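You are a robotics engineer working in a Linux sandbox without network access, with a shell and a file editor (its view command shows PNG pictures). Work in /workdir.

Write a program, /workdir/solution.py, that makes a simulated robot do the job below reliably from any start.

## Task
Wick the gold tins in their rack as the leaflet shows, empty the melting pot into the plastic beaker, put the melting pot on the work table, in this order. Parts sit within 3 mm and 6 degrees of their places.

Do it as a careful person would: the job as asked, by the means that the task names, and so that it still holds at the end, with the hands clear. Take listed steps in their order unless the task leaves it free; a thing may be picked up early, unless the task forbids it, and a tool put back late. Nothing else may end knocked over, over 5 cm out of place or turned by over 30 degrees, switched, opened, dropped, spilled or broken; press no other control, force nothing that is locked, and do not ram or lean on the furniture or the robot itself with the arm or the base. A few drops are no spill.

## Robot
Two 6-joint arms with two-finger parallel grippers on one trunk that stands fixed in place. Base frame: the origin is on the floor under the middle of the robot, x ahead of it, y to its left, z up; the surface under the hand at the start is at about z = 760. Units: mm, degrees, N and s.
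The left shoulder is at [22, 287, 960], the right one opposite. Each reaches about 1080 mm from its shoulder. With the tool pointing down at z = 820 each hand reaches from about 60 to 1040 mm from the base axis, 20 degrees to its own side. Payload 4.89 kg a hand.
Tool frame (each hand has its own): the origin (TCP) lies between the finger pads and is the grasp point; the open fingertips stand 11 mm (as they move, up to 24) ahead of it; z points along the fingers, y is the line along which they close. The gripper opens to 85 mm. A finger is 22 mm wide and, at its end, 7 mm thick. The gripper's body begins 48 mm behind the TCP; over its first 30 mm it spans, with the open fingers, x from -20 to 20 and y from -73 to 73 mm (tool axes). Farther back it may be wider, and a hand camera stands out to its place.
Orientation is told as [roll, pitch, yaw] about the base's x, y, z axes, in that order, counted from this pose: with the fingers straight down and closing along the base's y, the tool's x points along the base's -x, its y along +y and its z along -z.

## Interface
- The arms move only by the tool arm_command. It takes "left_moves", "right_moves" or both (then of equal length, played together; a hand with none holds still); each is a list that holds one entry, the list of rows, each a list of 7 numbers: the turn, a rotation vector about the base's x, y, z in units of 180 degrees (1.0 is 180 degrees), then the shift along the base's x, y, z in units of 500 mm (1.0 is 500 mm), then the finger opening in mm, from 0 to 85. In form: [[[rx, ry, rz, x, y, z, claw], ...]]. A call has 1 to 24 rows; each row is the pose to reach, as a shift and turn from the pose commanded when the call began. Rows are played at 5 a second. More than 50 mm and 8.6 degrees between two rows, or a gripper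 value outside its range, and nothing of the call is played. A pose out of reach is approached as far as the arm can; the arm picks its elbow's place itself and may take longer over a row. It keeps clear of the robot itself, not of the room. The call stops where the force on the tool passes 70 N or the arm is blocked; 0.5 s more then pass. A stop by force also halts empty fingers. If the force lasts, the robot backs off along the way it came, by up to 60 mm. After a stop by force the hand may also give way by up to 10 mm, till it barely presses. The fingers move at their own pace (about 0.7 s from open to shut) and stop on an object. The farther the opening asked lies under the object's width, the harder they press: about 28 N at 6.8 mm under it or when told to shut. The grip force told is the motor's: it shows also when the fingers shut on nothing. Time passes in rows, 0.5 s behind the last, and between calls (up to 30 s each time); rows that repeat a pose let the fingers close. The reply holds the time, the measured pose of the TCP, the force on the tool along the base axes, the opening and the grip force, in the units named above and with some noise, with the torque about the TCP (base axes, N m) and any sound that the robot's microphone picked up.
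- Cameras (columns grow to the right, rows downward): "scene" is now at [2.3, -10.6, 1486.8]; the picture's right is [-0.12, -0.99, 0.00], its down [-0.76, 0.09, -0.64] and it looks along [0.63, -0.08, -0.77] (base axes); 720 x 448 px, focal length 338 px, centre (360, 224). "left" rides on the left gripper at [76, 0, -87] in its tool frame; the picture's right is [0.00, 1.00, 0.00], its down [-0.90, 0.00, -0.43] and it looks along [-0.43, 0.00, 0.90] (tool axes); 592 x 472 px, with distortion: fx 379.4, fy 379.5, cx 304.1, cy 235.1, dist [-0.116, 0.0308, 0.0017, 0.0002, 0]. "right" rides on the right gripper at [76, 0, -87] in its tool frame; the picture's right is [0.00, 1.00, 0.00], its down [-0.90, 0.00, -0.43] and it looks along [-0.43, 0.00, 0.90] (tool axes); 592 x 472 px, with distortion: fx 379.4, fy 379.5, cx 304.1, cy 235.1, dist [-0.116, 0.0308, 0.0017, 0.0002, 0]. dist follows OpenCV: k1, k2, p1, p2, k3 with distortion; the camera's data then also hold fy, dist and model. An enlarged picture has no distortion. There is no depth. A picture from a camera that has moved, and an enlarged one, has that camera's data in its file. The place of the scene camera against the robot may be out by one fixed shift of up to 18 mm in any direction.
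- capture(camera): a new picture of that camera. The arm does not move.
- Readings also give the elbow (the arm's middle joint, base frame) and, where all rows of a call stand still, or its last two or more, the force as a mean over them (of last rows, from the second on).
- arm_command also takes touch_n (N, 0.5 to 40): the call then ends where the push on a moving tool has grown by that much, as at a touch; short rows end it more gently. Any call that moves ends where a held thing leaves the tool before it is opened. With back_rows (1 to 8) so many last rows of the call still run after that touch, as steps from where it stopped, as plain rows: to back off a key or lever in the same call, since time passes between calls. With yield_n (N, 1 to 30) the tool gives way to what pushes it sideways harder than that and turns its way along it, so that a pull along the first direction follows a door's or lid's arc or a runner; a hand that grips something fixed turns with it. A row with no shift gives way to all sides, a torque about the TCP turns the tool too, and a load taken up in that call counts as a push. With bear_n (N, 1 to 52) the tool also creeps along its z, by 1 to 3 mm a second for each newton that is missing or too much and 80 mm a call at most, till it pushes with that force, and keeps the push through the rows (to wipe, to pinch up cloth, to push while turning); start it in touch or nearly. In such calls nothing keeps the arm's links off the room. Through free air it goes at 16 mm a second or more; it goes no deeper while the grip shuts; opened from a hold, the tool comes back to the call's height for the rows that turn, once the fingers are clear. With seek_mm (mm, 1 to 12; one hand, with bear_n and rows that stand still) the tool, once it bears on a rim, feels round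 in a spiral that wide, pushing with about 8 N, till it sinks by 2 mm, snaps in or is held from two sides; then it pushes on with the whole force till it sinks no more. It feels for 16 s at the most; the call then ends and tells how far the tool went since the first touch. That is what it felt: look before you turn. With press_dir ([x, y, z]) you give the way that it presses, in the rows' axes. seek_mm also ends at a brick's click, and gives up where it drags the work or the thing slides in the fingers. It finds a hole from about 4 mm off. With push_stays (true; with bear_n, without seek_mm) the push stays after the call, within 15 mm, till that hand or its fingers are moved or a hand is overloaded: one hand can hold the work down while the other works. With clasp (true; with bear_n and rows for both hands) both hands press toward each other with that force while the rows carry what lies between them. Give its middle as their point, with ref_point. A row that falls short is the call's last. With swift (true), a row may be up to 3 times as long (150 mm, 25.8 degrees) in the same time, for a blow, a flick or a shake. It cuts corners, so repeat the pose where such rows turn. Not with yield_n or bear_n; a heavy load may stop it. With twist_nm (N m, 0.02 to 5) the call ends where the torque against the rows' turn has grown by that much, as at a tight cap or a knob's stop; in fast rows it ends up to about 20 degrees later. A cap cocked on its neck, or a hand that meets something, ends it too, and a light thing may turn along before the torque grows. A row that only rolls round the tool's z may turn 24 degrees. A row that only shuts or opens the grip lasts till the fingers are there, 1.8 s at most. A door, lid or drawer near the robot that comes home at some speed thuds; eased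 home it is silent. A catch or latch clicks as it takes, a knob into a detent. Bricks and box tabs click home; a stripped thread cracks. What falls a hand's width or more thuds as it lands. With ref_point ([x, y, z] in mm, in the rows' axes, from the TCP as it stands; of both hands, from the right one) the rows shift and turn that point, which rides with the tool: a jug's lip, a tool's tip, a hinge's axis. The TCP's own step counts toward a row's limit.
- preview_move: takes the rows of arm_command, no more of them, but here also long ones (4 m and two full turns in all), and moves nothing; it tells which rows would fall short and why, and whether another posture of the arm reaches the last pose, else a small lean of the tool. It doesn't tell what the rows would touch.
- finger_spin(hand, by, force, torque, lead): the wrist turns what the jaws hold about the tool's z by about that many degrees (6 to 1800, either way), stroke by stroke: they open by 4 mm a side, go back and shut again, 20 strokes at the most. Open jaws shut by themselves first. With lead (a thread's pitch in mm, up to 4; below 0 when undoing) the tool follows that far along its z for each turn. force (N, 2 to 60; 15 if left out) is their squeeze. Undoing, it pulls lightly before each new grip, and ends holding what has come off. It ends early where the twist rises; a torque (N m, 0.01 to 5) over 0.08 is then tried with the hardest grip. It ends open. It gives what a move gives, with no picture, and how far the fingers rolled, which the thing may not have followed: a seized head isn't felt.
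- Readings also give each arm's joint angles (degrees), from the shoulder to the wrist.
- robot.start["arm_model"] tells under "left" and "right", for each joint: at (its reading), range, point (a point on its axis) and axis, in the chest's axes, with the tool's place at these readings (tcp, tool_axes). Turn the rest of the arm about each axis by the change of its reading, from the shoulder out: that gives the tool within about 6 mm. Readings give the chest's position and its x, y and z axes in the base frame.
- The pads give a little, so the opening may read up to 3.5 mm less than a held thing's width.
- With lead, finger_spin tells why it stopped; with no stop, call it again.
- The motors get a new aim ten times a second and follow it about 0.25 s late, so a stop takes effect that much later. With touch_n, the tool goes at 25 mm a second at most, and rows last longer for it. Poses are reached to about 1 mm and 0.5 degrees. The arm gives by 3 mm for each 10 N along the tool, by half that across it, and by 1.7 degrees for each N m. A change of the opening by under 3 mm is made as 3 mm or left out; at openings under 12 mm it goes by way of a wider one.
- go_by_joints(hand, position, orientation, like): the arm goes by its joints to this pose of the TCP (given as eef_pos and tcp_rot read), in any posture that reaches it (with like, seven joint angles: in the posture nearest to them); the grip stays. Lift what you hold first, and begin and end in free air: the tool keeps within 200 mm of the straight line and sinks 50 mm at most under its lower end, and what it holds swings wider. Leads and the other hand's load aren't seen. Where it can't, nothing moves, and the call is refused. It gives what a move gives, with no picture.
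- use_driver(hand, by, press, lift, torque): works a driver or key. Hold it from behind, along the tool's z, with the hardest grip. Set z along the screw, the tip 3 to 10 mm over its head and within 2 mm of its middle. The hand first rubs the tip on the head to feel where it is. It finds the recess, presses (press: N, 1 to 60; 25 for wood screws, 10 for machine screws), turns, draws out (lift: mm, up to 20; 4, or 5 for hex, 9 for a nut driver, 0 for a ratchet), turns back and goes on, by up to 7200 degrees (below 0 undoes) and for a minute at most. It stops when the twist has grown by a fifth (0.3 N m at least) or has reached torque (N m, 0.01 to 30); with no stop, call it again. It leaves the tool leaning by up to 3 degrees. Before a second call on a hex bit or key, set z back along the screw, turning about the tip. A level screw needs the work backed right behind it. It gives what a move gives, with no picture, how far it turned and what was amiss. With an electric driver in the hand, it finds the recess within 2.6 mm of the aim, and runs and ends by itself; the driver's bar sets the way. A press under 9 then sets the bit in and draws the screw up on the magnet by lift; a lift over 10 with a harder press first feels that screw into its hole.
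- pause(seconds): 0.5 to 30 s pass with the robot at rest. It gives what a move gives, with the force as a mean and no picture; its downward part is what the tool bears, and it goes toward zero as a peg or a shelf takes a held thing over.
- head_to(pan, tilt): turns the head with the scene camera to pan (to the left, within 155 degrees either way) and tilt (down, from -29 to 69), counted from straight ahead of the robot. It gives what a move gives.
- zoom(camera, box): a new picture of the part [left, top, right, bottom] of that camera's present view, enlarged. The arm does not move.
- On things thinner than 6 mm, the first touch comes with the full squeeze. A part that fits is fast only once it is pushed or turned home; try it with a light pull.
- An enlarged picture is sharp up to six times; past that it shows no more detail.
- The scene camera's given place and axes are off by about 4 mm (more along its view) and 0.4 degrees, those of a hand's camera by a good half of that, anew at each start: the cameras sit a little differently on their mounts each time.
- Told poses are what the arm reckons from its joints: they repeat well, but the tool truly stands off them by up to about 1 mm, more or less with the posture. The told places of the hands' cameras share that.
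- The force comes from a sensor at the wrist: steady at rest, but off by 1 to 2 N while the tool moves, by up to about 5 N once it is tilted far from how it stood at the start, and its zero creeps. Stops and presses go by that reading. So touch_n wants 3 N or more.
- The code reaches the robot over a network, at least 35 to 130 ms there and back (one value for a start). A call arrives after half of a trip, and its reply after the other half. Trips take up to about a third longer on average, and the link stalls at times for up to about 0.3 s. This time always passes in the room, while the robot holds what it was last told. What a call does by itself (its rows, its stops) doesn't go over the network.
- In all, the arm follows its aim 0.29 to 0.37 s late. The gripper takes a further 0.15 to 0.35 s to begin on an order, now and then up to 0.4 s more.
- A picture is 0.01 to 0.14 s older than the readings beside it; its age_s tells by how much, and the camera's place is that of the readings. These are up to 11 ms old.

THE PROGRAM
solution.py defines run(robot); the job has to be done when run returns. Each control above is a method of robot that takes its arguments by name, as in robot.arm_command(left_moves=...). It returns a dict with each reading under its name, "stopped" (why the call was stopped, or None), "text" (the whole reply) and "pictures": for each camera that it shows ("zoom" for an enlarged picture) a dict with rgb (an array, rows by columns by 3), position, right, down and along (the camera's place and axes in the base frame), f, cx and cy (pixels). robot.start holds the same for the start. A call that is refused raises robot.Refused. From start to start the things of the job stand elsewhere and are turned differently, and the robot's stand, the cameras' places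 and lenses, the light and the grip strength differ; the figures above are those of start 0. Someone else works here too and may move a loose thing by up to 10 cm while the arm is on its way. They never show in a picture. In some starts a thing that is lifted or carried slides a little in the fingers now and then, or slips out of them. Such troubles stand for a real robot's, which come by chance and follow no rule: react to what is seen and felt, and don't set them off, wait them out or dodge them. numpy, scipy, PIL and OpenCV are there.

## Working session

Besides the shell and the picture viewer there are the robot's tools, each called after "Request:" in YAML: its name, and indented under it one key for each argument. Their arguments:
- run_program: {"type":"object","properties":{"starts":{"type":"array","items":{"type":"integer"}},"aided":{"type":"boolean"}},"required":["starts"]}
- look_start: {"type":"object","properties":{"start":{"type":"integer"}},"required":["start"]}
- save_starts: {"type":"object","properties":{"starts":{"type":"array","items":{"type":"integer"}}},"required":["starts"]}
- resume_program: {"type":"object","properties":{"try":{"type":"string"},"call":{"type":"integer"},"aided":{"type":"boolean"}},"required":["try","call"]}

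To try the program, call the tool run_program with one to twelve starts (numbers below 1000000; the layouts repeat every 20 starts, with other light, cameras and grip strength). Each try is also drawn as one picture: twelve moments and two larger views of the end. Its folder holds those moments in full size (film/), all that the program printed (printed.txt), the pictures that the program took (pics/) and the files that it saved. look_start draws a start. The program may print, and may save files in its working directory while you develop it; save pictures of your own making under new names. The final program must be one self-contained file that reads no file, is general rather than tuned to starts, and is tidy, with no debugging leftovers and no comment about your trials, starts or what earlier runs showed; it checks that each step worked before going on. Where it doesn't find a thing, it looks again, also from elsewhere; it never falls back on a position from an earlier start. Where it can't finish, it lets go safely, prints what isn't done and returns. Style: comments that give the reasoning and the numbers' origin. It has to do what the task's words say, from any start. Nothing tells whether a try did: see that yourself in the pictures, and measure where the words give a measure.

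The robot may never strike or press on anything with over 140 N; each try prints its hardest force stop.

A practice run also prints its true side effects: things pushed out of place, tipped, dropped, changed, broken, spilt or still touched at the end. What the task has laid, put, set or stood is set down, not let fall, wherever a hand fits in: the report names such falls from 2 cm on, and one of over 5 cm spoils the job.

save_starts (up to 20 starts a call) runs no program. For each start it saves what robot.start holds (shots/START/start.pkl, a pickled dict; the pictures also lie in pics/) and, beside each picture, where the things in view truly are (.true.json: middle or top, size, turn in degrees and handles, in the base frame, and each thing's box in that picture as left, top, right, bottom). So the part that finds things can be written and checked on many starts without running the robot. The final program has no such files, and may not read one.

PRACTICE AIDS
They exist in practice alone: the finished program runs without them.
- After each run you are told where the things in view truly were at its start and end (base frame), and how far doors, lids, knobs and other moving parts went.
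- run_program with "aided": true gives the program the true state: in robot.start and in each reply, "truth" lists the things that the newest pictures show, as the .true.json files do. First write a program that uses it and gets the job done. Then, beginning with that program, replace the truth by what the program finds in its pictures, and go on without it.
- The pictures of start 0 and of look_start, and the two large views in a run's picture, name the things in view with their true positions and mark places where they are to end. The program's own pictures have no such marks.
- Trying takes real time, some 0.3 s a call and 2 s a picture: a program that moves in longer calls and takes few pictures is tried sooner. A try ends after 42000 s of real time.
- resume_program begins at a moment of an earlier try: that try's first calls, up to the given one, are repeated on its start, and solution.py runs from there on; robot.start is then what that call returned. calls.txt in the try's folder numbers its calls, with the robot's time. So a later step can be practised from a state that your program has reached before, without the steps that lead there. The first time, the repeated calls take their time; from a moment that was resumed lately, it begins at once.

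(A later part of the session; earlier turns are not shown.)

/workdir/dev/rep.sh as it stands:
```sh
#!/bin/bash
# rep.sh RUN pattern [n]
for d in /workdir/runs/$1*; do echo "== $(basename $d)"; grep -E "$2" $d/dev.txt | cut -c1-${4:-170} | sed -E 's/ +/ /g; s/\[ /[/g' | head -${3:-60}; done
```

```bash
cd /workdir; dev/rep.sh 019 "call|inspect|measure_held|Trouble|Error|line" 90
```

```text
== 019_start2
0 t38 note tin_outline [483.44 30.03 764.01] d [0.32 -0.91 0.01] rot [0. 0. 0.] s0.81
1 t38 note tin_outline [482.77 117.24 763.05] d [0.9 0.06 -0.96] rot [0. 0. 0.] s0.88
2 t38 note tin_outline [403.39 112.71 763.81] d [0.27 0.52 -0.2 ] rot [0. 0. 0.] s0.90
3 t38 note tin_outline [399.77 41.01 764.12] d [0.39 0.07 0.12] rot [0. 0. 0.] s0.83
12 t61 fetch tin_outline [483.53 30.3 764.01] d [0.09 0.28 0. ] rot [0. 0. 0.] s0.85
 call 27 grip 37.4 8.3 [30 0 0]
16 t74 measure_held held_tin_outline [-0.15 -0.1 32.91] d [-0.15 -0.1 0.12] rot [0.3 0.5 -0. ] s1.00
 call 37 put tin [-0.5 0.3 9.7] [-0.2 -0.2 -0.1] [0.1 -0.4 0.8] 37.4 10.3 [75. -0.5 0.3]
18 t91 inspect tin_outline [433.43 -161.74 771.53] d [-0.01 -0.55 -0.16] rot [-0.8 0.2 -0. ] s0.80
19 t94 fetch tin_outline [400.03 40.8 764.12] d [0.26 -0.22 0. ] rot [0. 0. 0.] s0.78
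 call 47 grip 36.7 6.3 [75 0 0]
21 t107 measure_held held_tin_outline [-0.97 -0.1 33.74] d [-0.82 -0.1 0.46] rot [0.3 0.3 -0. ] s1.00
 call 57 put tin [0.1 -0.5 10.2] [-0.2 0.3 4.7] [-0.1 -0.4 0.6] 36.7 5.2 [60. -0.1 0.4]
23 t122 measure_held held_tin_outline [0.73 -0.32 32.85] d [1.7 -0.22 -0.89] rot [0.8 8.4 0. ] s0.96
 call 68 put tin [0.5 0.3 10.8] [-0.1 0.2 0.3] [-0.8 0.3 0.8] 36.7 5.0 [60. -8.6 1.2]
25 t139 inspect tin_outline [493.86 -147.63 771.66] d [-0.07 -0.57 0.23] rot [-0.5 0.1 -0. ] s0.74
26 t142 fetch tin_outline [402.95 112.83 763.81] d [-0.44 0.11 0. ] rot [0. 0. 0.] s0.90
 call 78 grip 37.4 10.3 [60 0 0]
28 t155 measure_held held_tin_outline [-1.01 -0.01 32.88] d [-0.6 -0.01 -0.21] rot [0.1 0.5 -0. ] s1.00
 call 88 put tin [0.3 -0.1 10. ] [0.4 -0.4 0.2] [-0.3 0.2 0.6] 37.4 10.4 [60. -0.5 0.1]
30 t171 inspect tin_outline [420.06 -100.81 770.91] d [0.7 0.02 -0.54] rot [0.1 0.3 0. ] s0.78
31 t174 fetch tin_outline [482.49 117.53 763.05] d [-0.28 0.29 0. ] rot [0. 0. 0.] s0.92
 call 98 grip 37.4 7.4 [60 0 0]
33 t187 measure_held held_tin_outline [0.17 -0. 32.27] d [-0.61 -0. -0.58] rot [0.2 0.3 -0. ] s1.00
 call 108 put tin [-1. -0.3 10.1] [0.2 0.2 5.2] [0. 0.5 0.7] 37.4 7.4 [60. -0.7 0. ]
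35 t202 measure_held held_tin_outline [0.99 0.12 32.07] d [0.82 0.12 -0.2 ] rot [-0.7 4.3 -0. ] s1.00
 call 119 put tin [-0.9 -0.5 10. ] [0.3 0.3 4.7] [-0.1 0.7 0.4] 37.4 6.7 [60. -5. -0.7]
37 t217 measure_held held_tin_outline [2.57 0.28 31.17] d [1.58 0.16 -0.9 ] rot [-0.5 6.8 -0. ] s1.00
 call 130 put tin [0.3 -0. 10.5] [-0.1 -0.1 2. ] [-0.4 0.5 0.7] 37.4 6.8 [60. -11.8 -1.2]
39 t233 inspect tin_outline [479.79 -86.79 771.19] d [0.07 -0.09 -0.38] rot [-0.2 0.4 0. ] s0.74
42 t260 note wick_outline [541.8 -310.32 759.04] d [-0.2 -0.32 -1.12] rot [0. 0. 0.] s0.85
43 t260 note wick_outline [360.22 -401.47 757.89] d [0.22 -0.47 -2.27] rot [0. 0. 0.] s0.72
44 t260 note wick_outline [361.32 -346.09 758.34] d [0.32 -0.09 -1.82] rot [0. 0. 0.] s0.80
45 t260 note wick_outline [541.36 -419.65 758.12] d [0.36 -0.65 -2.05] rot [0. 0. 0.] s0.68
46 t260 note wick_outline [507.09 -189.21 776.66] d [0.09 -0.21 -2.51] rot [0. 0. 0.] s0.46
47 t260 note wick_outline [444.56 -202.05 779.24] d [-1.44 -0.05 0.08] rot [0. 0. 0.] s0.51
48 t268 fetch wick_outline [541.88 -309.99 759.04] d [0.08 0.33 0. ] rot [0. 0. 0.] s0.68
 call 155 grip 2.3 32.6 [0 0 0]
50 t281 measure_held wick_outline [0.44 -0.01 52.26] d [0.33 -0.01 0. ] rot [0. 0. 0.] s0.62
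51 t281 measure_held wick_outline [-9.41 -0.26 52.26] d [0.48 -0.26 0. ] rot [0. 0. 0.] s0.35
52 t281 measure_held wick_outline [-8.8 -0.89 58.26] d [1.09 -0.89 0. ] rot [0. 0. 0.] s0.39
53 t281 measure_held wick_outline [-5.43 -0.77 52.26] d [-0.54 -0.77 0. ] rot [0. 0. 0.] s0.41
54 t281 measure_held wick_outline [-2.49 -0.19 58.26] d [2.4 -0.19 0. ] rot [0. 0. 0.] s0.53
55 t281 measure_held wick_outline [0.44 -0.01 52.26] d [0.33 -0.01 0. ] rot [0. 0. 0.] s0.62
56 t281 measure_held wick_outline [-2.49 -0.22 58.26] d [-2.6 -0.22 0. ] rot [0. 0. 0.] s0.52
57 t281 measure_held wick_outline [4.75 0.26 52.26] d [-0.36 0.26 0. ] rot [0. 0. 0.] s0.50
58 t281 measure_held wick_outline [4.13 -0.27 58.26] d [-0.98 -0.27 0. ] rot [0. 0. 0.] s0.35
59 t281 measure_held wick_outline [9.97 0.21 52.26] d [-0.14 0.21 0. ] rot [0. 0. 0.] s0.30
60 t281 measure_held wick_outline [10.65 0.1 58.26] d [0.54 0.1 0. ] rot [0. 0. 0.] s0.39
 call 165 put wick [0.1 -0.4 8.3] [-0.3 -0.3 -0. ] [0.7 0.2 0.5] 2.3 33.0 [0. -0.1 0. ]
62 t297 inspect wick_outline [419.94 -101.08 772.26] d [0.02 -0.34 0. ] rot [0. 0. 0.] s0.94
63 t300 fetch wick_outline [360.98 -346.27 758.34] d [-0.34 -0.18 0. ] rot [0. 0. 0.] s0.63
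 call 175 grip 2.3 33.2 [0 0 0]
65 t313 measure_held wick_outline [0.12 -0.2 51.46] d [-0.69 -0.2 0. ] rot [0. 0. 0.] s0.54
66 t313 measure_held wick_outline [-9.64 -0.24 51.46] d [-0.45 -0.24 0. ] rot [0. 0. 0.] s0.62
67 t313 measure_held wick_outline [-10.26 -0.2 57.46] d [-1.08 -0.2 0. ] rot [0. 0. 0.] s0.65
68 t313 measure_held wick_outline [0.11 -0.31 51.46] d [4.3 -0.31 0. ] rot [0. 0. 0.] s0.39
69 t313 measure_held wick_outline [-2.9 0.26 57.46] d [1.29 0.26 0. ] rot [0. 0. 0.] s0.62
70 t313 measure_held wick_outline [0.12 -0.2 51.46] d [-0.69 -0.2 0. ] rot [0. 0. 0.] s0.54
71 t313 measure_held wick_outline [1.36 -0.92 57.46] d [0.54 -0.92 0. ] rot [0. 0. 0.] s0.43
72 t313 measure_held wick_outline [5.46 0.16 51.46] d [-0.35 0.16 0. ] rot [0. 0. 0.] s0.33
73 t313 measure_held wick_outline [5.08 0.14 57.46] d [-0.73 0.14 0. ] rot [0. 0. 0.] s0.39
74 t313 measure_held wick_outline [10.87 0.05 51.46] d [0.06 0.05 0. ] rot [0. 0. 0.] s0.34
75 t313 measure_held wick_outline [11.56 -0.03 57.46] d [0.75 -0.03 0. ] rot [0. 0. 0.] s0.52
77 t315 measure_held wick_outline [-10.04 0.09 57.46] d [0.22 0.29 0. ] rot [0. 0. 0.] s0.35
78 t315 measure_held wick_outline [-21.22 -1.07 57.46] d [-0.96 -0.87 0. ] rot [0. 0. 0.] s0.06
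79 t315 measure_held wick_outline [-20.33 -0.36 63.46] d [-0.07 -0.16 0. ] rot [0. 0. 0.] s0.24
80 t315 measure_held wick_outline [-14.47 0.66 57.46] d [0.79 0.86 0. ] rot [0. 0. 0.] s0.12
81 t315 measure_held wick_outline [-15.67 -0. 63.46] d [-0.4 0.2 0. ] rot [0. 0. 0.] s0.29
82 t315 measure_held wick_outline [-10.04 0.09 57.46] d [0.22 0.29 0. ] rot [0. 0. 0.] s0.35
83 t315 measure_held wick_outline [-10.78 -1.24 63.46] d [-0.52 -1.04 0. ] rot [0. 0. 0.] s0.18
84 t315 measure_held wick_outline [-2.92 -0.29 57.46] d [2.34 -0.09 0. ] rot [0. 0. 0.] s0.43
85 t315 measure_held wick_outline [-5.9 -0.39 63.46] d [-0.64 -0.19 0. ] rot [0. 0. 0.] s0.59
86 t315 measure_held wick_outline [-2.87 -0.27 57.46] d [-2.6 -0.07 0. ] rot [0. 0. 0.] s0.47
87 t315 measure_held wick_outline [0.85 0.36 63.46] d [1.11 0.56 0. ] rot [0. 0. 0.] s0.35
 call 188 put wick [0.5 -0.1 8.9] [-0.4 0.2 -8. ] [0.9 0. -0.3] 2.3 32.3 [0. -0.1 0. ]
89 t332 inspect wick_outline [480.36 -86.74 772.14] d [0.18 -0.24 0. ] rot [0. 0. 0.] s0.50
 call 192 lost a wick isn't where it was put [473.9 -86.2 897.8]
90 t348 note wick_outline [419.46 -101.31 772.79] d [-0.44 -0.11 0.62] rot [0. 0. 0.] s0.89
91 t348 note wick_outline [477.36 -87.2 773.04] d [-0.54 0. 0.88] rot [0. 0. 0.] s0.43
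92 t348 note wick_outline [505.22 -190.19 771.45] d [-0.68 1.01 -0.72] rot [0. 0. 0.] s0.49
93 t348 note wick_outline [442.63 -206. 770.09] d [0.73 -0.8 -2.08] rot [0. 0. 0.] s0.53
94 t348 note wick_outline [443.32 -199.18 780.09] d [0.42 0.02 0.92] rot [0. 0. 0.] s0.62
95 t348 note wick_outline [473.9 -87.44 780.91] d [-0. -0.24 1.74] rot [0. 0. 0.] s0.42
96 t348 note wick_outline [505.06 -189.94 781.15] d [0.16 0.26 1.98] rot [0. 0. 0.] s0.54
97 t348 note wick_outline [417.93 -98.39 776.94] d [0.03 -0.19 -2.22] rot [0. 0. 0.] s0.59
98 t348 note wick_outline [409.34 -60.39 779.15] d [0.44 -0.19 -0.01] rot [0. 0. 0.] s0.47
99 t351 fetch wick_outline [477.86 -86.11 773.04] d [0.5 1.09 0. ] rot [0. 0. 0.] s0.25
 call 202 lost a wick has been moved [477.5 -87.3 893.9]
100 t369 note wick_outline [419.48 -101.22 772.8 ] d [-0.02 0.08 0.63] rot [0. 0. 0.] s0.90
```

```bash
cd /workdir && ls && wc -l src/*.py dev/*.py
```

```text
build.sh
dev
pics
runs
shots
solution.py
src
start0
tab.py
   263 src/a_base.py
   299 src/b_vision.py
   249 src/c_things.py
    81 src/d_room.py
   225 src/e_job.py
   163 src/f_wicking.py
   205 src/g_pouring.py
    61 dev/ba.py
    11 dev/cal.py
    39 dev/cal2.py
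    23 dev/exp1.py
    22 dev/exp2.py
    48 dev/gather.py
    12 dev/hand.py
    64 dev/lib0.py
    37 dev/log.py
    18 dev/m2.py
     9 dev/m3.py
    70 dev/meas.py
    15 dev/mont.py
  1497 dev/sol.py
    14 dev/t1.py
     9 dev/t10.py
    32 dev/t11.py
    13 dev/t2.py
     8 dev/t3.py
    16 dev/t4.py
    24 dev/t5.py
    16 dev/t6.py
    14 dev/t7.py
     8 dev/t8.py
    22 dev/t9.py
    42 dev/util.py
  3629 total
```

```bash
cd /workdir && cat src/a_base.py
```

```text
import contextlib
import copy
import itertools

import cv2
import numpy as np
from scipy.optimize import least_squares
from scipy.spatial.transform import Rotation

UP = np.array([0.0, 0.0, 1.0])
TOOL_DOWN = np.diag([-1.0, 1.0, -1.0])  # the tool's axes at roll = pitch = yaw = 0
MOUNT = np.array([75.7, 0.0, -87.1])  # a hand's camera in the tool's frame: the task's figure, refined
FLIPPED = (0, 0, 0, 110, 0, -90, 0)  # joint angles of a posture with the wrist turned over


class Trouble(Exception):
    """A step that can't be finished; the text says what is amiss."""


class Lost(Trouble):
    """The held thing has left the fingers."""


def turn(axis, degrees):
    return Rotation.from_rotvec(np.radians(degrees) * np.asarray(axis, float)).as_matrix()


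def spin(degrees):
    return turn(UP, degrees)


def wrap(degrees, period=360.0):
    return (degrees + period / 2) % period - period / 2


def unit(v):
    return v / (np.linalg.norm(v, axis=-1, keepdims=True) + 1e-12)


def heading(v):
    return float(np.degrees(np.arctan2(v[1], v[0])))


def apart(a, b):
    """Distance as seen from above."""
    return np.linalg.norm(np.asarray(a)[..., :2] - np.asarray(b)[..., :2], axis=-1)


def tool_axes(yaw, lean=0.0, roll=0.0):
    """The tool's axes. It leans about its closing line; a positive lean raises the camera."""
    return spin(yaw) @ turn([1, 0, 0], roll) @ turn([0, 1, 0], lean) @ TOOL_DOWN


def tool_angles(axes, near_yaw):
    yaw, roll, lean = Rotation.from_matrix(axes @ TOOL_DOWN).as_euler("ZXY", degrees=True)
    return np.array([near_yaw + wrap(yaw - near_yaw), lean, roll])


def fingertip(opening):
    """How far the fingertips stand ahead of the TCP (measured by touching the table)."""
    return float(np.interp(opening, [0, 20, 36, 44, 60, 85], [24, 24.3, 22.9, 22, 19, 10.8]))


class View:
    """One picture with its camera."""

    def __init__(self, picture):
        self.rgb = picture.get("rgb")
        self.eye = np.array(picture["position"], float)
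        u, _, vt = np.linalg.svd(np.array([picture[k] for k in ("right", "down", "along")], float).T)
        self.axes = u @ vt
        self.f = np.array([picture["f"], picture.get("fy", picture["f"])], float)
        # The told centre counts from a pixel's corner, OpenCV from its middle.
        self.centre = np.array([picture["cx"], picture["cy"]], float) - 0.5
        self.dist = np.array(picture.get("dist", np.zeros(5)), float)
        self.size = np.array(self.rgb.shape[1::-1])
        self.tcp = self.tool = self.opening = None  # set for a hand's camera
        self.cache = {}

    def corrected(self, error):
        """The view with its camera shifted (mm) and turned (degrees) in the camera's own axes."""
        view = copy.copy(self)
        view.eye = self.eye + self.axes @ error[:3]
        view.axes = self.axes @ Rotation.from_rotvec(np.radians(error[3:6])).as_matrix()
        return view

    def in_hand(self):
        """The view of a hand's camera, told in the tool's frame."""
        view = copy.copy(self)
        view.eye, view.axes = (self.eye - self.tcp) @ self.tool, self.tool.T @ self.axes
        view.tcp, view.tool = np.zeros(3), np.eye(3)
        return view

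    def depth(self, points):
        return (np.asarray(points, float) - self.eye) @ self.axes[:, 2]

    def project(self, points):
        q = (np.asarray(points, float) - self.eye) @ self.axes
        z = np.maximum(q[..., 2], 1e-3)
        # Clipped, as the lens polynomial would fold far points back into the picture.
        x, y = np.clip(q[..., 0] / z, -3, 3), np.clip(q[..., 1] / z, -3, 3)
        k1, k2, p1, p2, k3 = self.dist
        r = np.minimum(x * x + y * y, 2.0)
        gain = 1 + r * (k1 + r * (k2 + r * k3))
        bent = [x * gain + 2 * p1 * x * y + p2 * (r + 2 * x * x), y * gain + p1 * (r + 2 * y * y) + 2 * p2 * x * y]
        return np.stack(bent, -1) * self.f + self.centre

    def rays(self, pixels):
        matrix = np.array([[self.f[0], 0, self.centre[0]], [0, self.f[1], self.centre[1]], [0, 0, 1]])
        flat = cv2.undistortPointsIter(np.array(pixels, float).reshape(-1, 1, 2), matrix, self.dist, None, None,
                                       (cv2.TERM_CRITERIA_COUNT, 12, 0)).reshape(-1, 2)
        return unit(np.c_[flat, np.ones(len(flat))] @ self.axes.T)

    def on_level(self, pixels, z):
        rays = self.rays(pixels)
        return self.eye + rays * ((z - self.eye[2]) / np.minimum(rays[:, 2], -1e-3))[:, None]


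class Arm:
    """One arm with its gripper and camera. A pose is a TCP position and (yaw, lean, roll)."""

    def __init__(self, robot, name):
        self.robot, self.name = robot, name
        self.model = robot.start["arm_model"][name]
        self.chest = np.array(robot.start["chest position"], float)
        self.read(robot.start)
        self.aim_pos, self.aim_axes = self.pos, self.axes  # rows count from the pose last commanded
        self.angles = np.array([robot.start[name + "_tcp_rot"][2], 0.0, 0.0])
        self.claw, self.flipped = 85.0, False
        self.lens = View(robot.start["pictures"][name])
        # The camera's told place stands off the told TCP by a shift that doesn't turn with the tool.
        self.told_shift = self.lens.eye - self.pos - self.axes @ MOUNT
        self.mount_axes = self.axes.T @ self.lens.axes
        self.camera_error = np.zeros(6)

    def read(self, reply):
        self.pos = np.array(reply[self.name + "_eef_pos"], float)
        self.axes = Rotation.from_euler("xyz", reply[self.name + "_tcp_rot"], degrees=True).as_matrix() @ TOOL_DOWN
        self.joints = np.array(reply[self.name + "_joint angles"], float)
        self.opening = reply[self.name + "_opening"]
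        self.squeeze = reply[self.name + "_grip_force"]
        self.force = np.array(reply[self.name + "_contact_force"], float)

    def follow(self, poses, **options):
        """Plays the poses, one a row. Returns why the arm stopped early, or None."""
        for first in range(0, len(poses), 24):
            part = poses[first:first + 24]
            rows = [np.r_[Rotation.from_matrix(tool_axes(*angles) @ self.aim_axes.T).as_rotvec() / np.pi,
                          (pos - self.aim_pos) / 500, self.claw].tolist() for pos, angles in part]
            reply = self.robot.arm_command(**{self.name + "_moves": [rows]}, **options)
            self.read(reply)
            pos, angles = part[-1]
            if reply["stopped"] or np.linalg.norm(self.pos - pos) > 6:
                off = [np.linalg.norm(p - self.pos) + 100 * np.linalg.norm(tool_axes(*a) - self.axes) for p, a in part]
                self.aim_pos, self.aim_axes = self.pos, self.axes
                self.angles = np.array(part[int(np.argmin(off))][1], float)
                if "left the tool" in (reply["stopped"] or ""):
                    raise Lost(f"the {self.name} hand lost its load")
                return reply["stopped"] or "it fell short of its aim"
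            self.aim_pos, self.aim_axes, self.angles = np.array(pos, float), tool_axes(*angles), np.array(angles, float)
        return None

    def line_to(self, pos, angles, step, turn_step):
        """Rows for a straight move that eases in and out; the steps are those at its fastest."""
        pos, angles = np.array(pos, float), np.array(angles, float)
        steps = max(np.linalg.norm(pos - self.aim_pos) / step, np.abs(angles - self.angles).sum() / turn_step)
        count = int(np.ceil(steps)) + (3 if steps > 2 else 1)
        pace = np.minimum(np.minimum(np.arange(1, count + 1), np.arange(count, 0, -1)) / 2.5, 1)
        return [(self.aim_pos + t * (pos - self.aim_pos), self.angles + t * (angles - self.angles))
                for t in np.cumsum(pace) / pace.sum()]

    def move(self, pos, angles=None, step=40.0, turn_step=7.0, **options):
        rows = self.line_to(pos, self.angles if angles is None else angles, step, turn_step)
        return self.follow(rows + rows[-1:], **options)  # the last row twice, to be at rest for a picture

    def sink(self, point, place, heights):
        """Brings a point of the tool down over a place, through these heights above it. Friction leaves each
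        joint about 0.5 mm off its aim, so every step also makes up for what the one before it missed."""
        for height in heights:
            stopped = self.move(self.aim_pos + place + height * UP - self.pos - self.axes @ point)
            if stopped:
                return stopped
        return None

    def grip(self, opening):
        """Six rows: the fingers begin up to 0.75 s late and need up to 0.7 s."""
        self.claw = float(opening)
        return self.follow([(self.aim_pos, self.angles)] * 6)

    def weigh(self):
        """The upward force on the resting tool."""
        self.read(self.robot.pause(seconds=0.8))
        return self.force[2]

    def flip(self, pos, angles):
        """Turns the wrist over on the way to a pose, so that the hand can point ahead with its camera on top."""
        joints = self.solve(pos, angles, FLIPPED)
        if joints is None:
            raise Trouble(f"the {self.name} arm can't turn its wrist over")
        rot = Rotation.from_matrix(tool_axes(*angles) @ TOOL_DOWN).as_euler("xyz", degrees=True)
        reply = self.robot.go_by_joints(hand=self.name, position=np.array(pos, float).tolist(), orientation=rot.tolist(),
                                        like=joints.tolist())
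        self.read(reply)
        if reply["stopped"]:
            raise Trouble(f"the {self.name} arm was stopped while turning its wrist over")
        self.aim_pos, self.aim_axes, self.angles = self.pos, self.axes, np.array(angles, float)
        self.flipped = True

    def camera_at(self, target, distance, yaw, slant):
        """The pose that points the camera at a target, slant degrees off straight down towards the yaw."""
        own_slant = np.degrees(np.arccos(self.mount_axes[2, 2]))
        angles = (yaw + 180, own_slant + slant, 0.0) if self.flipped else (yaw, own_slant - slant, 0.0)
        axes = tool_axes(*angles)
        return np.asarray(target) - distance * axes @ self.mount_axes[:, 2] - axes @ MOUNT, angles

    def look(self, around=None, margin=0.0):
        """A picture: all of the view, or enlarged to the given points with a margin (mm)."""
        if around is None:
            view = View(self.robot.capture(camera=self.name)["pictures"][self.name])
        else:
            lens = copy.copy(self.lens)
            lens.eye, lens.axes = self.pos + self.axes @ MOUNT, self.axes @ self.mount_axes
            around = np.reshape(around, (-1, 3))
            pixels = lens.project(around)
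            pad = margin * lens.f[0] / max(lens.depth(around).min(), 50)
            low, high = np.maximum(pixels.min(0) - pad, 0), np.minimum(pixels.max(0) + pad, lens.size)
            half = lens.size * np.clip(((high - low) / lens.size).max(), 1 / 6, 0.95) / 2  # sharp up to six times
            middle = np.clip((low + high) / 2, half, lens.size - half)
            box = np.r_[middle - half, middle + half].round().tolist()
            view = View(self.robot.zoom(camera=self.name, box=box)["pictures"]["zoom"])
        view.eye -= self.told_shift
        view.tool = view.axes @ self.mount_axes.T
        view.tcp = view.eye - view.tool @ MOUNT
        view.opening = self.opening
        return view.corrected(self.camera_error)

    def links(self, joints):
        """TCP, tool axes and each joint's axis and point at these joint angles."""
        rot, shift, axes, points = np.eye(3), self.chest, [], []
        for axis, point, change in zip(np.array(self.model["axis"]), np.array(self.model["point"]),
                                       joints - self.model["at"]):
            axes.append(rot @ axis)
            points.append(rot @ point + shift)
            step = turn(axis, change)
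            rot, shift = rot @ step, shift + rot @ (point - step @ point)
        return rot @ self.model["tcp"] + shift, rot @ np.array(self.model["tool_axes"]).T, np.array(axes), np.array(points)

    def solve(self, pos, angles, near=None):
        """Joint angles for a pose, in the present posture or that of near; None if the arm can't."""
        joints, wanted = np.array(self.joints if near is None else near, float), tool_axes(*angles)
        if near is None:  # the wrist has to unwind the long way where the yaw asks for it
            joints[6] += (angles[0] - self.angles[0]) * np.sign(self.links(joints)[2][6, 2])
        for _ in range(40):
            tcp, tool, axes, points = self.links(joints)
            miss = np.r_[(pos - tcp) / 300, Rotation.from_matrix(wanted @ tool.T).as_rotvec()]
            if np.abs(miss).max() < 2e-3:
                low, high = np.array(self.model["range"]).T
                inside = (joints > low + 4) & (joints < high - 4) | (low == high)
                return joints if inside.all() else None
            jacobian = np.vstack([np.cross(axes, tcp - points).T / 300, axes.T])
            change = np.linalg.solve(jacobian.T @ jacobian + 1e-3 * np.eye(7), jacobian.T @ miss)
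            joints += np.degrees(change * min(1, 0.5 / np.abs(change).max()))
        return None
```

```bash
cd /workdir && cat src/b_vision.py
```

```text
# ---------------------------------------------------------------- picture tools

def finger_boxes(opening):
    """Boxes round the fingers and their links, as (low corner, high corner) in the tool's frame."""
    tip, gap = fingertip(opening), max(opening, 0) / 2
    boxes = [((-11, gap, tip - 38), (11, gap + 7, tip)),
             ((-11, gap + 5, tip - 42), (11, gap + 14, tip - 6)),
             ((-18, gap + 2, tip - 60), (18, gap + 34, tip - 39)),
             ((-20, max(gap - 12, 0), -92), (20, 74, tip - 60))]
    return [box for low, high in boxes
            for box in ((low, high), ((low[0], -high[1], low[2]), (high[0], -low[1], high[2])))]


def open_view(view):
    """1 where a picture shows the room, 0 at its border and where the hand's own fingers are."""
    if "open" not in view.cache:
        mask = np.zeros(view.rgb.shape[:2], np.uint8)
        mask[3:-3, 3:-3] = 1
        if view.tcp is not None:
            for low, high in finger_boxes(view.opening):
                sides = [np.linspace(a - 0.7, b + 0.7, 4) for a, b in zip(low, high)]
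                points = np.stack(np.meshgrid(*sides), -1).reshape(-1, 3) @ view.tool.T + view.tcp
                cv2.fillConvexPoly(mask, cv2.convexHull(view.project(points).astype(np.int32)), 0)
        view.cache["open"] = mask.astype(np.float32)
    return view.cache["open"]


def tones(view, blur):
    """Logarithms of the colours: their differences don't depend on the light's strength or cast."""
    blur = round(max(blur, 0.6), 1)
    if blur not in view.cache:
        view.cache[blur] = np.log(cv2.GaussianBlur(view.rgb.astype(np.float32), (0, 0), blur) + 20)
    return view.cache[blur]


def hues(view):
    """Per pixel log(red / green) and log(green / blue), counted from the white of the cloth."""
    if "hues" not in view.cache:
        logs = np.log(cv2.GaussianBlur(view.rgb.astype(np.float32), (0, 0), 0.8) + 6)
        ratios = logs[..., :2] - logs[..., 1:]
        pale = (logs[..., 1] > np.percentile(logs[..., 1], 50)) & (np.abs(ratios).max(-1) < 0.22)
        view.cache["hues"] = ratios - (np.median(ratios[pale], 0) if pale.mean() > 0.05 else 0)
    return view.cache["hues"]


def sample(image, pixels):
    pixels = np.asarray(pixels, np.float32)
    flat = pixels.reshape(-1, pixels.shape[-2], 2)
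    values = cv2.remap(image, flat[..., 0], flat[..., 1], cv2.INTER_LINEAR, borderMode=cv2.BORDER_REPLICATE)
    return values.reshape(pixels.shape[:-1] + image.shape[2:])


def pixels_per_mm(view, point):
    return view.f[0] / max(float(view.depth(point)), 40.0)


class Grid:
    """A level raster over the table: rows go with x, columns with y."""

    def __init__(self, middle, half, cell):
        self.middle, self.cell = np.array(middle[:2], float), cell
        counts = np.ceil(np.broadcast_to(half, 2) / cell)
        self.xy = np.stack(np.meshgrid(*[m + cell * np.arange(-n, n + 1) for m, n in zip(self.middle, counts)],
                                       indexing="ij"), -1)

    def pixels(self, view, z):
        return view.project(np.dstack([self.xy, np.full(self.xy.shape[:2], z)]))

    def stamp(self, points, weights):
        """A kernel that sums a map over these points, which are given from a thing's middle."""
        half = int(np.abs(points).max() / self.cell) + 2
        kernel = np.zeros((2 * half + 1, 2 * half + 1), np.float32)
        np.add.at(kernel, tuple(np.round(points / self.cell + half).astype(int).T), weights)
        return kernel


def summed(image, kernel):
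    return cv2.filter2D(image, -1, kernel, borderType=cv2.BORDER_CONSTANT)


def edge_map(view, grid, z, faint):
    """Edges as seen from above at height z: (cos, sin) of twice their direction, and what is in view.

    Twice the direction makes light-to-dark and dark-to-light alike. All edges much stronger
    than faint count the same, so the cloth's bold print averages out along an outline.
    """
    pixels = grid.pixels(view, z)
    image = sample(tones(view, 0.45 * grid.cell * pixels_per_mm(view, np.r_[grid.middle, z])), pixels)
    seen = (sample(open_view(view), pixels) > 0.99).astype(np.float32)
    dx, dy = (cv2.Sobel(image, cv2.CV_32F, *order, scale=1 / 8) for order in ((0, 1), (1, 0)))
    xx, yy, xy = (cv2.GaussianBlur((a * b).mean(-1), (0, 0), 0.7) for a, b in ((dx, dx), (dy, dy), (dx, dy)))
    weight = seen / (xx + yy + faint ** 2)
    return (xx - yy) * weight, 2 * xy * weight, seen


# An outline is an array of rows (x, y, z, three of its direction, half width). A half width
# of 0 is a plain edge; otherwise it is a wire or a thin wall with an edge on either side.

def ring(x, y, z, radius, count, half_width=0.0):
    a = (np.arange(count) + 0.5) * 2 * np.pi / count
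    return np.c_[x + radius * np.cos(a), y + radius * np.sin(a), 0 * a + z, -np.sin(a), np.cos(a), 0 * a, 0 * a + half_width]


def stroke(start, end, count, half_width=0.0):
    start, end = np.array(start, float), np.array(end, float)
    points = start + np.outer((np.arange(count) + 0.5) / count, end - start)
    return np.c_[points, np.tile(unit(end - start), (count, 1)), np.full(count, half_width)]


def oblong(x, y, z, spacing):
    corners = [np.array(c, float) for c in ((x, y, z), (-x, y, z), (-x, -y, z), (x, -y, z))]
    return np.vstack([stroke(a, b, int(np.linalg.norm(b - a) / spacing) + 2)
                      for a, b in zip(corners, corners[1:] + corners[:1])])


class Thing:
    """Where a thing is: the middle of its foot, and its axes."""

    def __init__(self, pos, axes=None, support=0.0):
        self.pos = np.array(pos, float)
        self.axes = np.eye(3) if axes is None else axes
        self.support = support  # the share of its outline that the pictures bear out

    @property
    def yaw(self):
        return heading(self.axes[:, 0])

    @property
    def tilt(self):
        return float(np.degrees(np.arccos(np.clip(self.axes[2, 2], -1, 1))))

    def at(self, points):
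        return np.asarray(points, float) @ self.axes.T + self.pos

    def seen_from(self, pos, axes):
        return Thing((self.pos - pos) @ axes, axes.T @ self.axes, self.support)

    def carried_by(self, pos, axes):
        return Thing(pos + axes @ self.pos, axes @ self.axes, self.support)


def outline_scores(views, grid, outline, foot, yaws=(0,), faint=0.012):
    """For each yaw, a map of how well a level outline fits the edges with the thing's foot at that height."""
    levels = [(outline[outline[:, 2] == z], [edge_map(view, grid, foot + z, faint) for view in views])
              for z in np.unique(outline[:, 2])]
    levels = [(part, np.sum(maps, 0)) for part, maps in levels]
    scores = []
    for yaw in yaws:
        total = seen = 0
        for part, (cos, sin, visible) in levels:
            points = (part[:, :3] @ spin(yaw).T)[:, :2]
            twice = 2 * (np.arctan2(part[:, 4], part[:, 3]) + np.radians(yaw + 90))
            total = total + summed(cos, grid.stamp(points, np.cos(twice))) + summed(sin, grid.stamp(points, np.sin(twice)))
            seen = seen + summed(visible, grid.stamp(points, np.ones(len(part))))
        scores.append(total / np.maximum(seen, 0.7 * len(outline) * len(views)))
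    return np.array(scores)


def tamed(misses, scale):
    """Misses far beyond the scale count little more than those near it."""
    return np.sign(misses) * scale * np.sqrt(np.log1p((misses / scale) ** 2))


def edges_near(view, points, directions, half_widths, reach, faint):
    """Looks across an outline, up to reach mm to either side, for the edge that runs along it.

    Returns the pixel found for each point, the direction across, and whether it was in view and found.
    """
    scale = pixels_per_mm(view, points.mean(0))
    pixels = view.project(points)
    along = unit(view.project(points + 0.1 * directions) - pixels)
    across = along[:, ::-1] * [1, -1]
    image = tones(view, min(0.15 * scale, 1.5))
    span = max(reach * scale, 2.0)
    offsets = np.linspace(-span, span, 2 * int(min(span * 2, 40)) + 1)
    half = max(1.0, 0.2 * scale)
    length = max(1.5, 0.7 * scale)

    def contrast(shift):
        middle = pixels[:, None] + across[:, None] * (offsets + shift[:, None])[..., None]
        change = sum(sample(image, middle + (k * length * along + half * across)[:, None])
                     - sample(image, middle + (k * length * along - half * across)[:, None]) for k in (-1, 0, 1)) / 3
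        return np.sqrt((change ** 2).mean(-1))

    widths = half_widths * view.f[0] / np.maximum(view.depth(points), 40)
    strength = np.sqrt(contrast(-widths) * contrast(widths)) if widths.any() else contrast(widths)
    liking = np.sqrt(strength) * (1 - 0.4 * (offsets / span) ** 2)  # of two edges, rather the nearer
    liking[:, 1:-1] *= (strength[:, 1:-1] >= strength[:, :-2]) & (strength[:, 1:-1] >= strength[:, 2:])
    best = liking[:, 1:-1].argmax(1) + 1
    before, peak, after = (strength[np.arange(len(best)), best + k] for k in (-1, 0, 1))
    offset = offsets[best] + np.clip((before - after) / (2 * (before - 2 * peak + after) - 1e-9), -1, 1) * (offsets[1] - offsets[0])
    visible = sample(open_view(view), pixels[None])[0] > 0.99
    found = visible & (peak > faint) & (peak >= before) & (peak >= after)
    return pixels + across * offset[:, None], across, visible, found


def fit(outline, guess, views, leeway, reaches=(3, 1.5, 0.8), faint=0.03):
    """Moves a thing until its outline lies on the pictures' edges.

    leeway says how far the guess may be out: mm along x, y, z and degrees about them; 0 holds
    that value. outline is an array, or a function of the camera's place in the thing's frame.
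    """
    leeway = np.array(leeway, float)
    free = leeway > 0

    def moved(values):
        change = np.zeros(6)
        change[free] = values
        return Thing(guess.pos + change[:3], Rotation.from_rotvec(np.radians(change[3:])).as_matrix() @ guess.axes)

    values = np.zeros(free.sum())
    for reach in reaches:
        thing, marks, in_view = moved(values), [], 0
        for view in views:
            rows = outline((view.eye - thing.pos) @ thing.axes) if callable(outline) else outline
            edge, across, visible, found = edges_near(view, thing.at(rows[:, :3]), rows[:, 3:6] @ thing.axes.T,
                                                      rows[:, 6], reach, faint)
            in_view += max(visible.sum(), 0.25 * len(rows))
            scale = pixels_per_mm(view, thing.pos)
            marks.append((view, rows[found, :3], edge[found], across[found] / (0.6 + 0.1 * scale)))

        def misses(values):
            thing = moved(values)
            gaps = [((view.project(thing.at(points)) - edge) * across).sum(1) for view, points, edge, across in marks]
            return np.r_[tamed(np.concatenate(gaps), max(0.7, reach / 2)), values / leeway[free]]

        result = least_squares(misses, values, max_nfev=12)
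        values = result.x
    thing = moved(values)
    thing.support = float((np.abs(result.fun[:-len(values)]) < tamed(1.3, max(0.7, reach / 2))).sum() / in_view)
    return thing


# ---------------------------------------------------------------- matched points

def features(view):
    if "features" not in view.cache:
        points, marks = cv2.SIFT_create(2500, contrastThreshold=0.025).detectAndCompute(
            cv2.cvtColor(view.rgb, cv2.COLOR_RGB2GRAY), open_view(view).astype(np.uint8))
        # OpenCV's SIFT tells its places a quarter of a pixel too far right and down.
        view.cache["features"] = np.array([p.pt for p in points]).reshape(-1, 2) - 0.25, marks
    return view.cache["features"]


def matches(views):
    """For each pair of pictures: their numbers and the pixels that look alike."""
    pairs = []
    for i, j in itertools.combinations(range(len(views)), 2):
        (first, marks_first), (second, marks_second) = features(views[i]), features(views[j])
        if min(len(first), len(second)) > 10:
            alike = cv2.BFMatcher(crossCheck=True).match(marks_first, marks_second)
            pairs.append((i, j, first[[m.queryIdx for m in alike]], second[[m.trainIdx for m in alike]]))
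    return pairs


def crossings(views):
    """The points in space where the rays of matched pixels meet."""
    points = [np.zeros((0, 3))]
    for i, j, first, second in matches(views):
        a, b, between = views[i].rays(first), views[j].rays(second), views[j].eye - views[i].eye
        normal = np.cross(a, b)
        square = (normal ** 2).sum(1) + 1e-12
        s, t = (np.cross(between, b) * normal).sum(1) / square, (np.cross(between, a) * normal).sum(1) / square
        good = (np.abs(normal @ between) < 0.004 * s * np.sqrt(square)) & (square > 0.01) & (np.minimum(s, t) > 100)
        points.append(views[i].eye + (a * s[:, None])[good])
    return np.vstack(points)


def calibrate(views, table):
    """How a hand's camera truly sits: the error that makes the cloth's print agree in all pictures.

    Returns that error and the table's height as this arm reckons it, or None with too few matches.
    """
    pairs = []
    for i, j, first, second in matches(views):
        near = np.flatnonzero(apart(views[i].on_level(first, table), views[j].on_level(second, table)) < 9)
        if len(near) >= 8:
            near = near[::max(1, len(near) // 60)]
            pairs.append((i, j, views[i].rays(first[near]) @ views[i].axes, views[j].rays(second[near]) @ views[j].axes))
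    if sum(len(pair[2]) for pair in pairs) < 100:
        return None
    # The mount's told spread, the table's, and for each picture the arm's own small error.
    spread = np.r_[[2.5] * 3, [0.25] * 3, 1.5, np.tile([0.3] * 3 + [0.03] * 3, len(views))]

    def misses(values, scale):
        errors = values * spread
        fixed = [view.corrected(errors[:6] + errors[7 + 6 * k:13 + 6 * k]) for k, view in enumerate(views)]
        gaps = []
        for i, j, first, second in pairs:
            rays = first @ fixed[i].axes.T
            points = fixed[i].eye + rays * ((table + errors[6] - fixed[i].eye[2]) / rays[:, 2:])
            gaps.append((unit(points - fixed[j].eye) @ fixed[j].axes - second)[:, :2].ravel() * fixed[j].f[0])
        return np.r_[2 * tamed(np.concatenate(gaps), scale), values]

    values = np.zeros(len(spread))
    for scale in (2.0, 0.5):
        values = least_squares(misses, values, args=(scale,), max_nfev=12).x
    errors = values * spread
    return errors[:6], table + errors[6]
```

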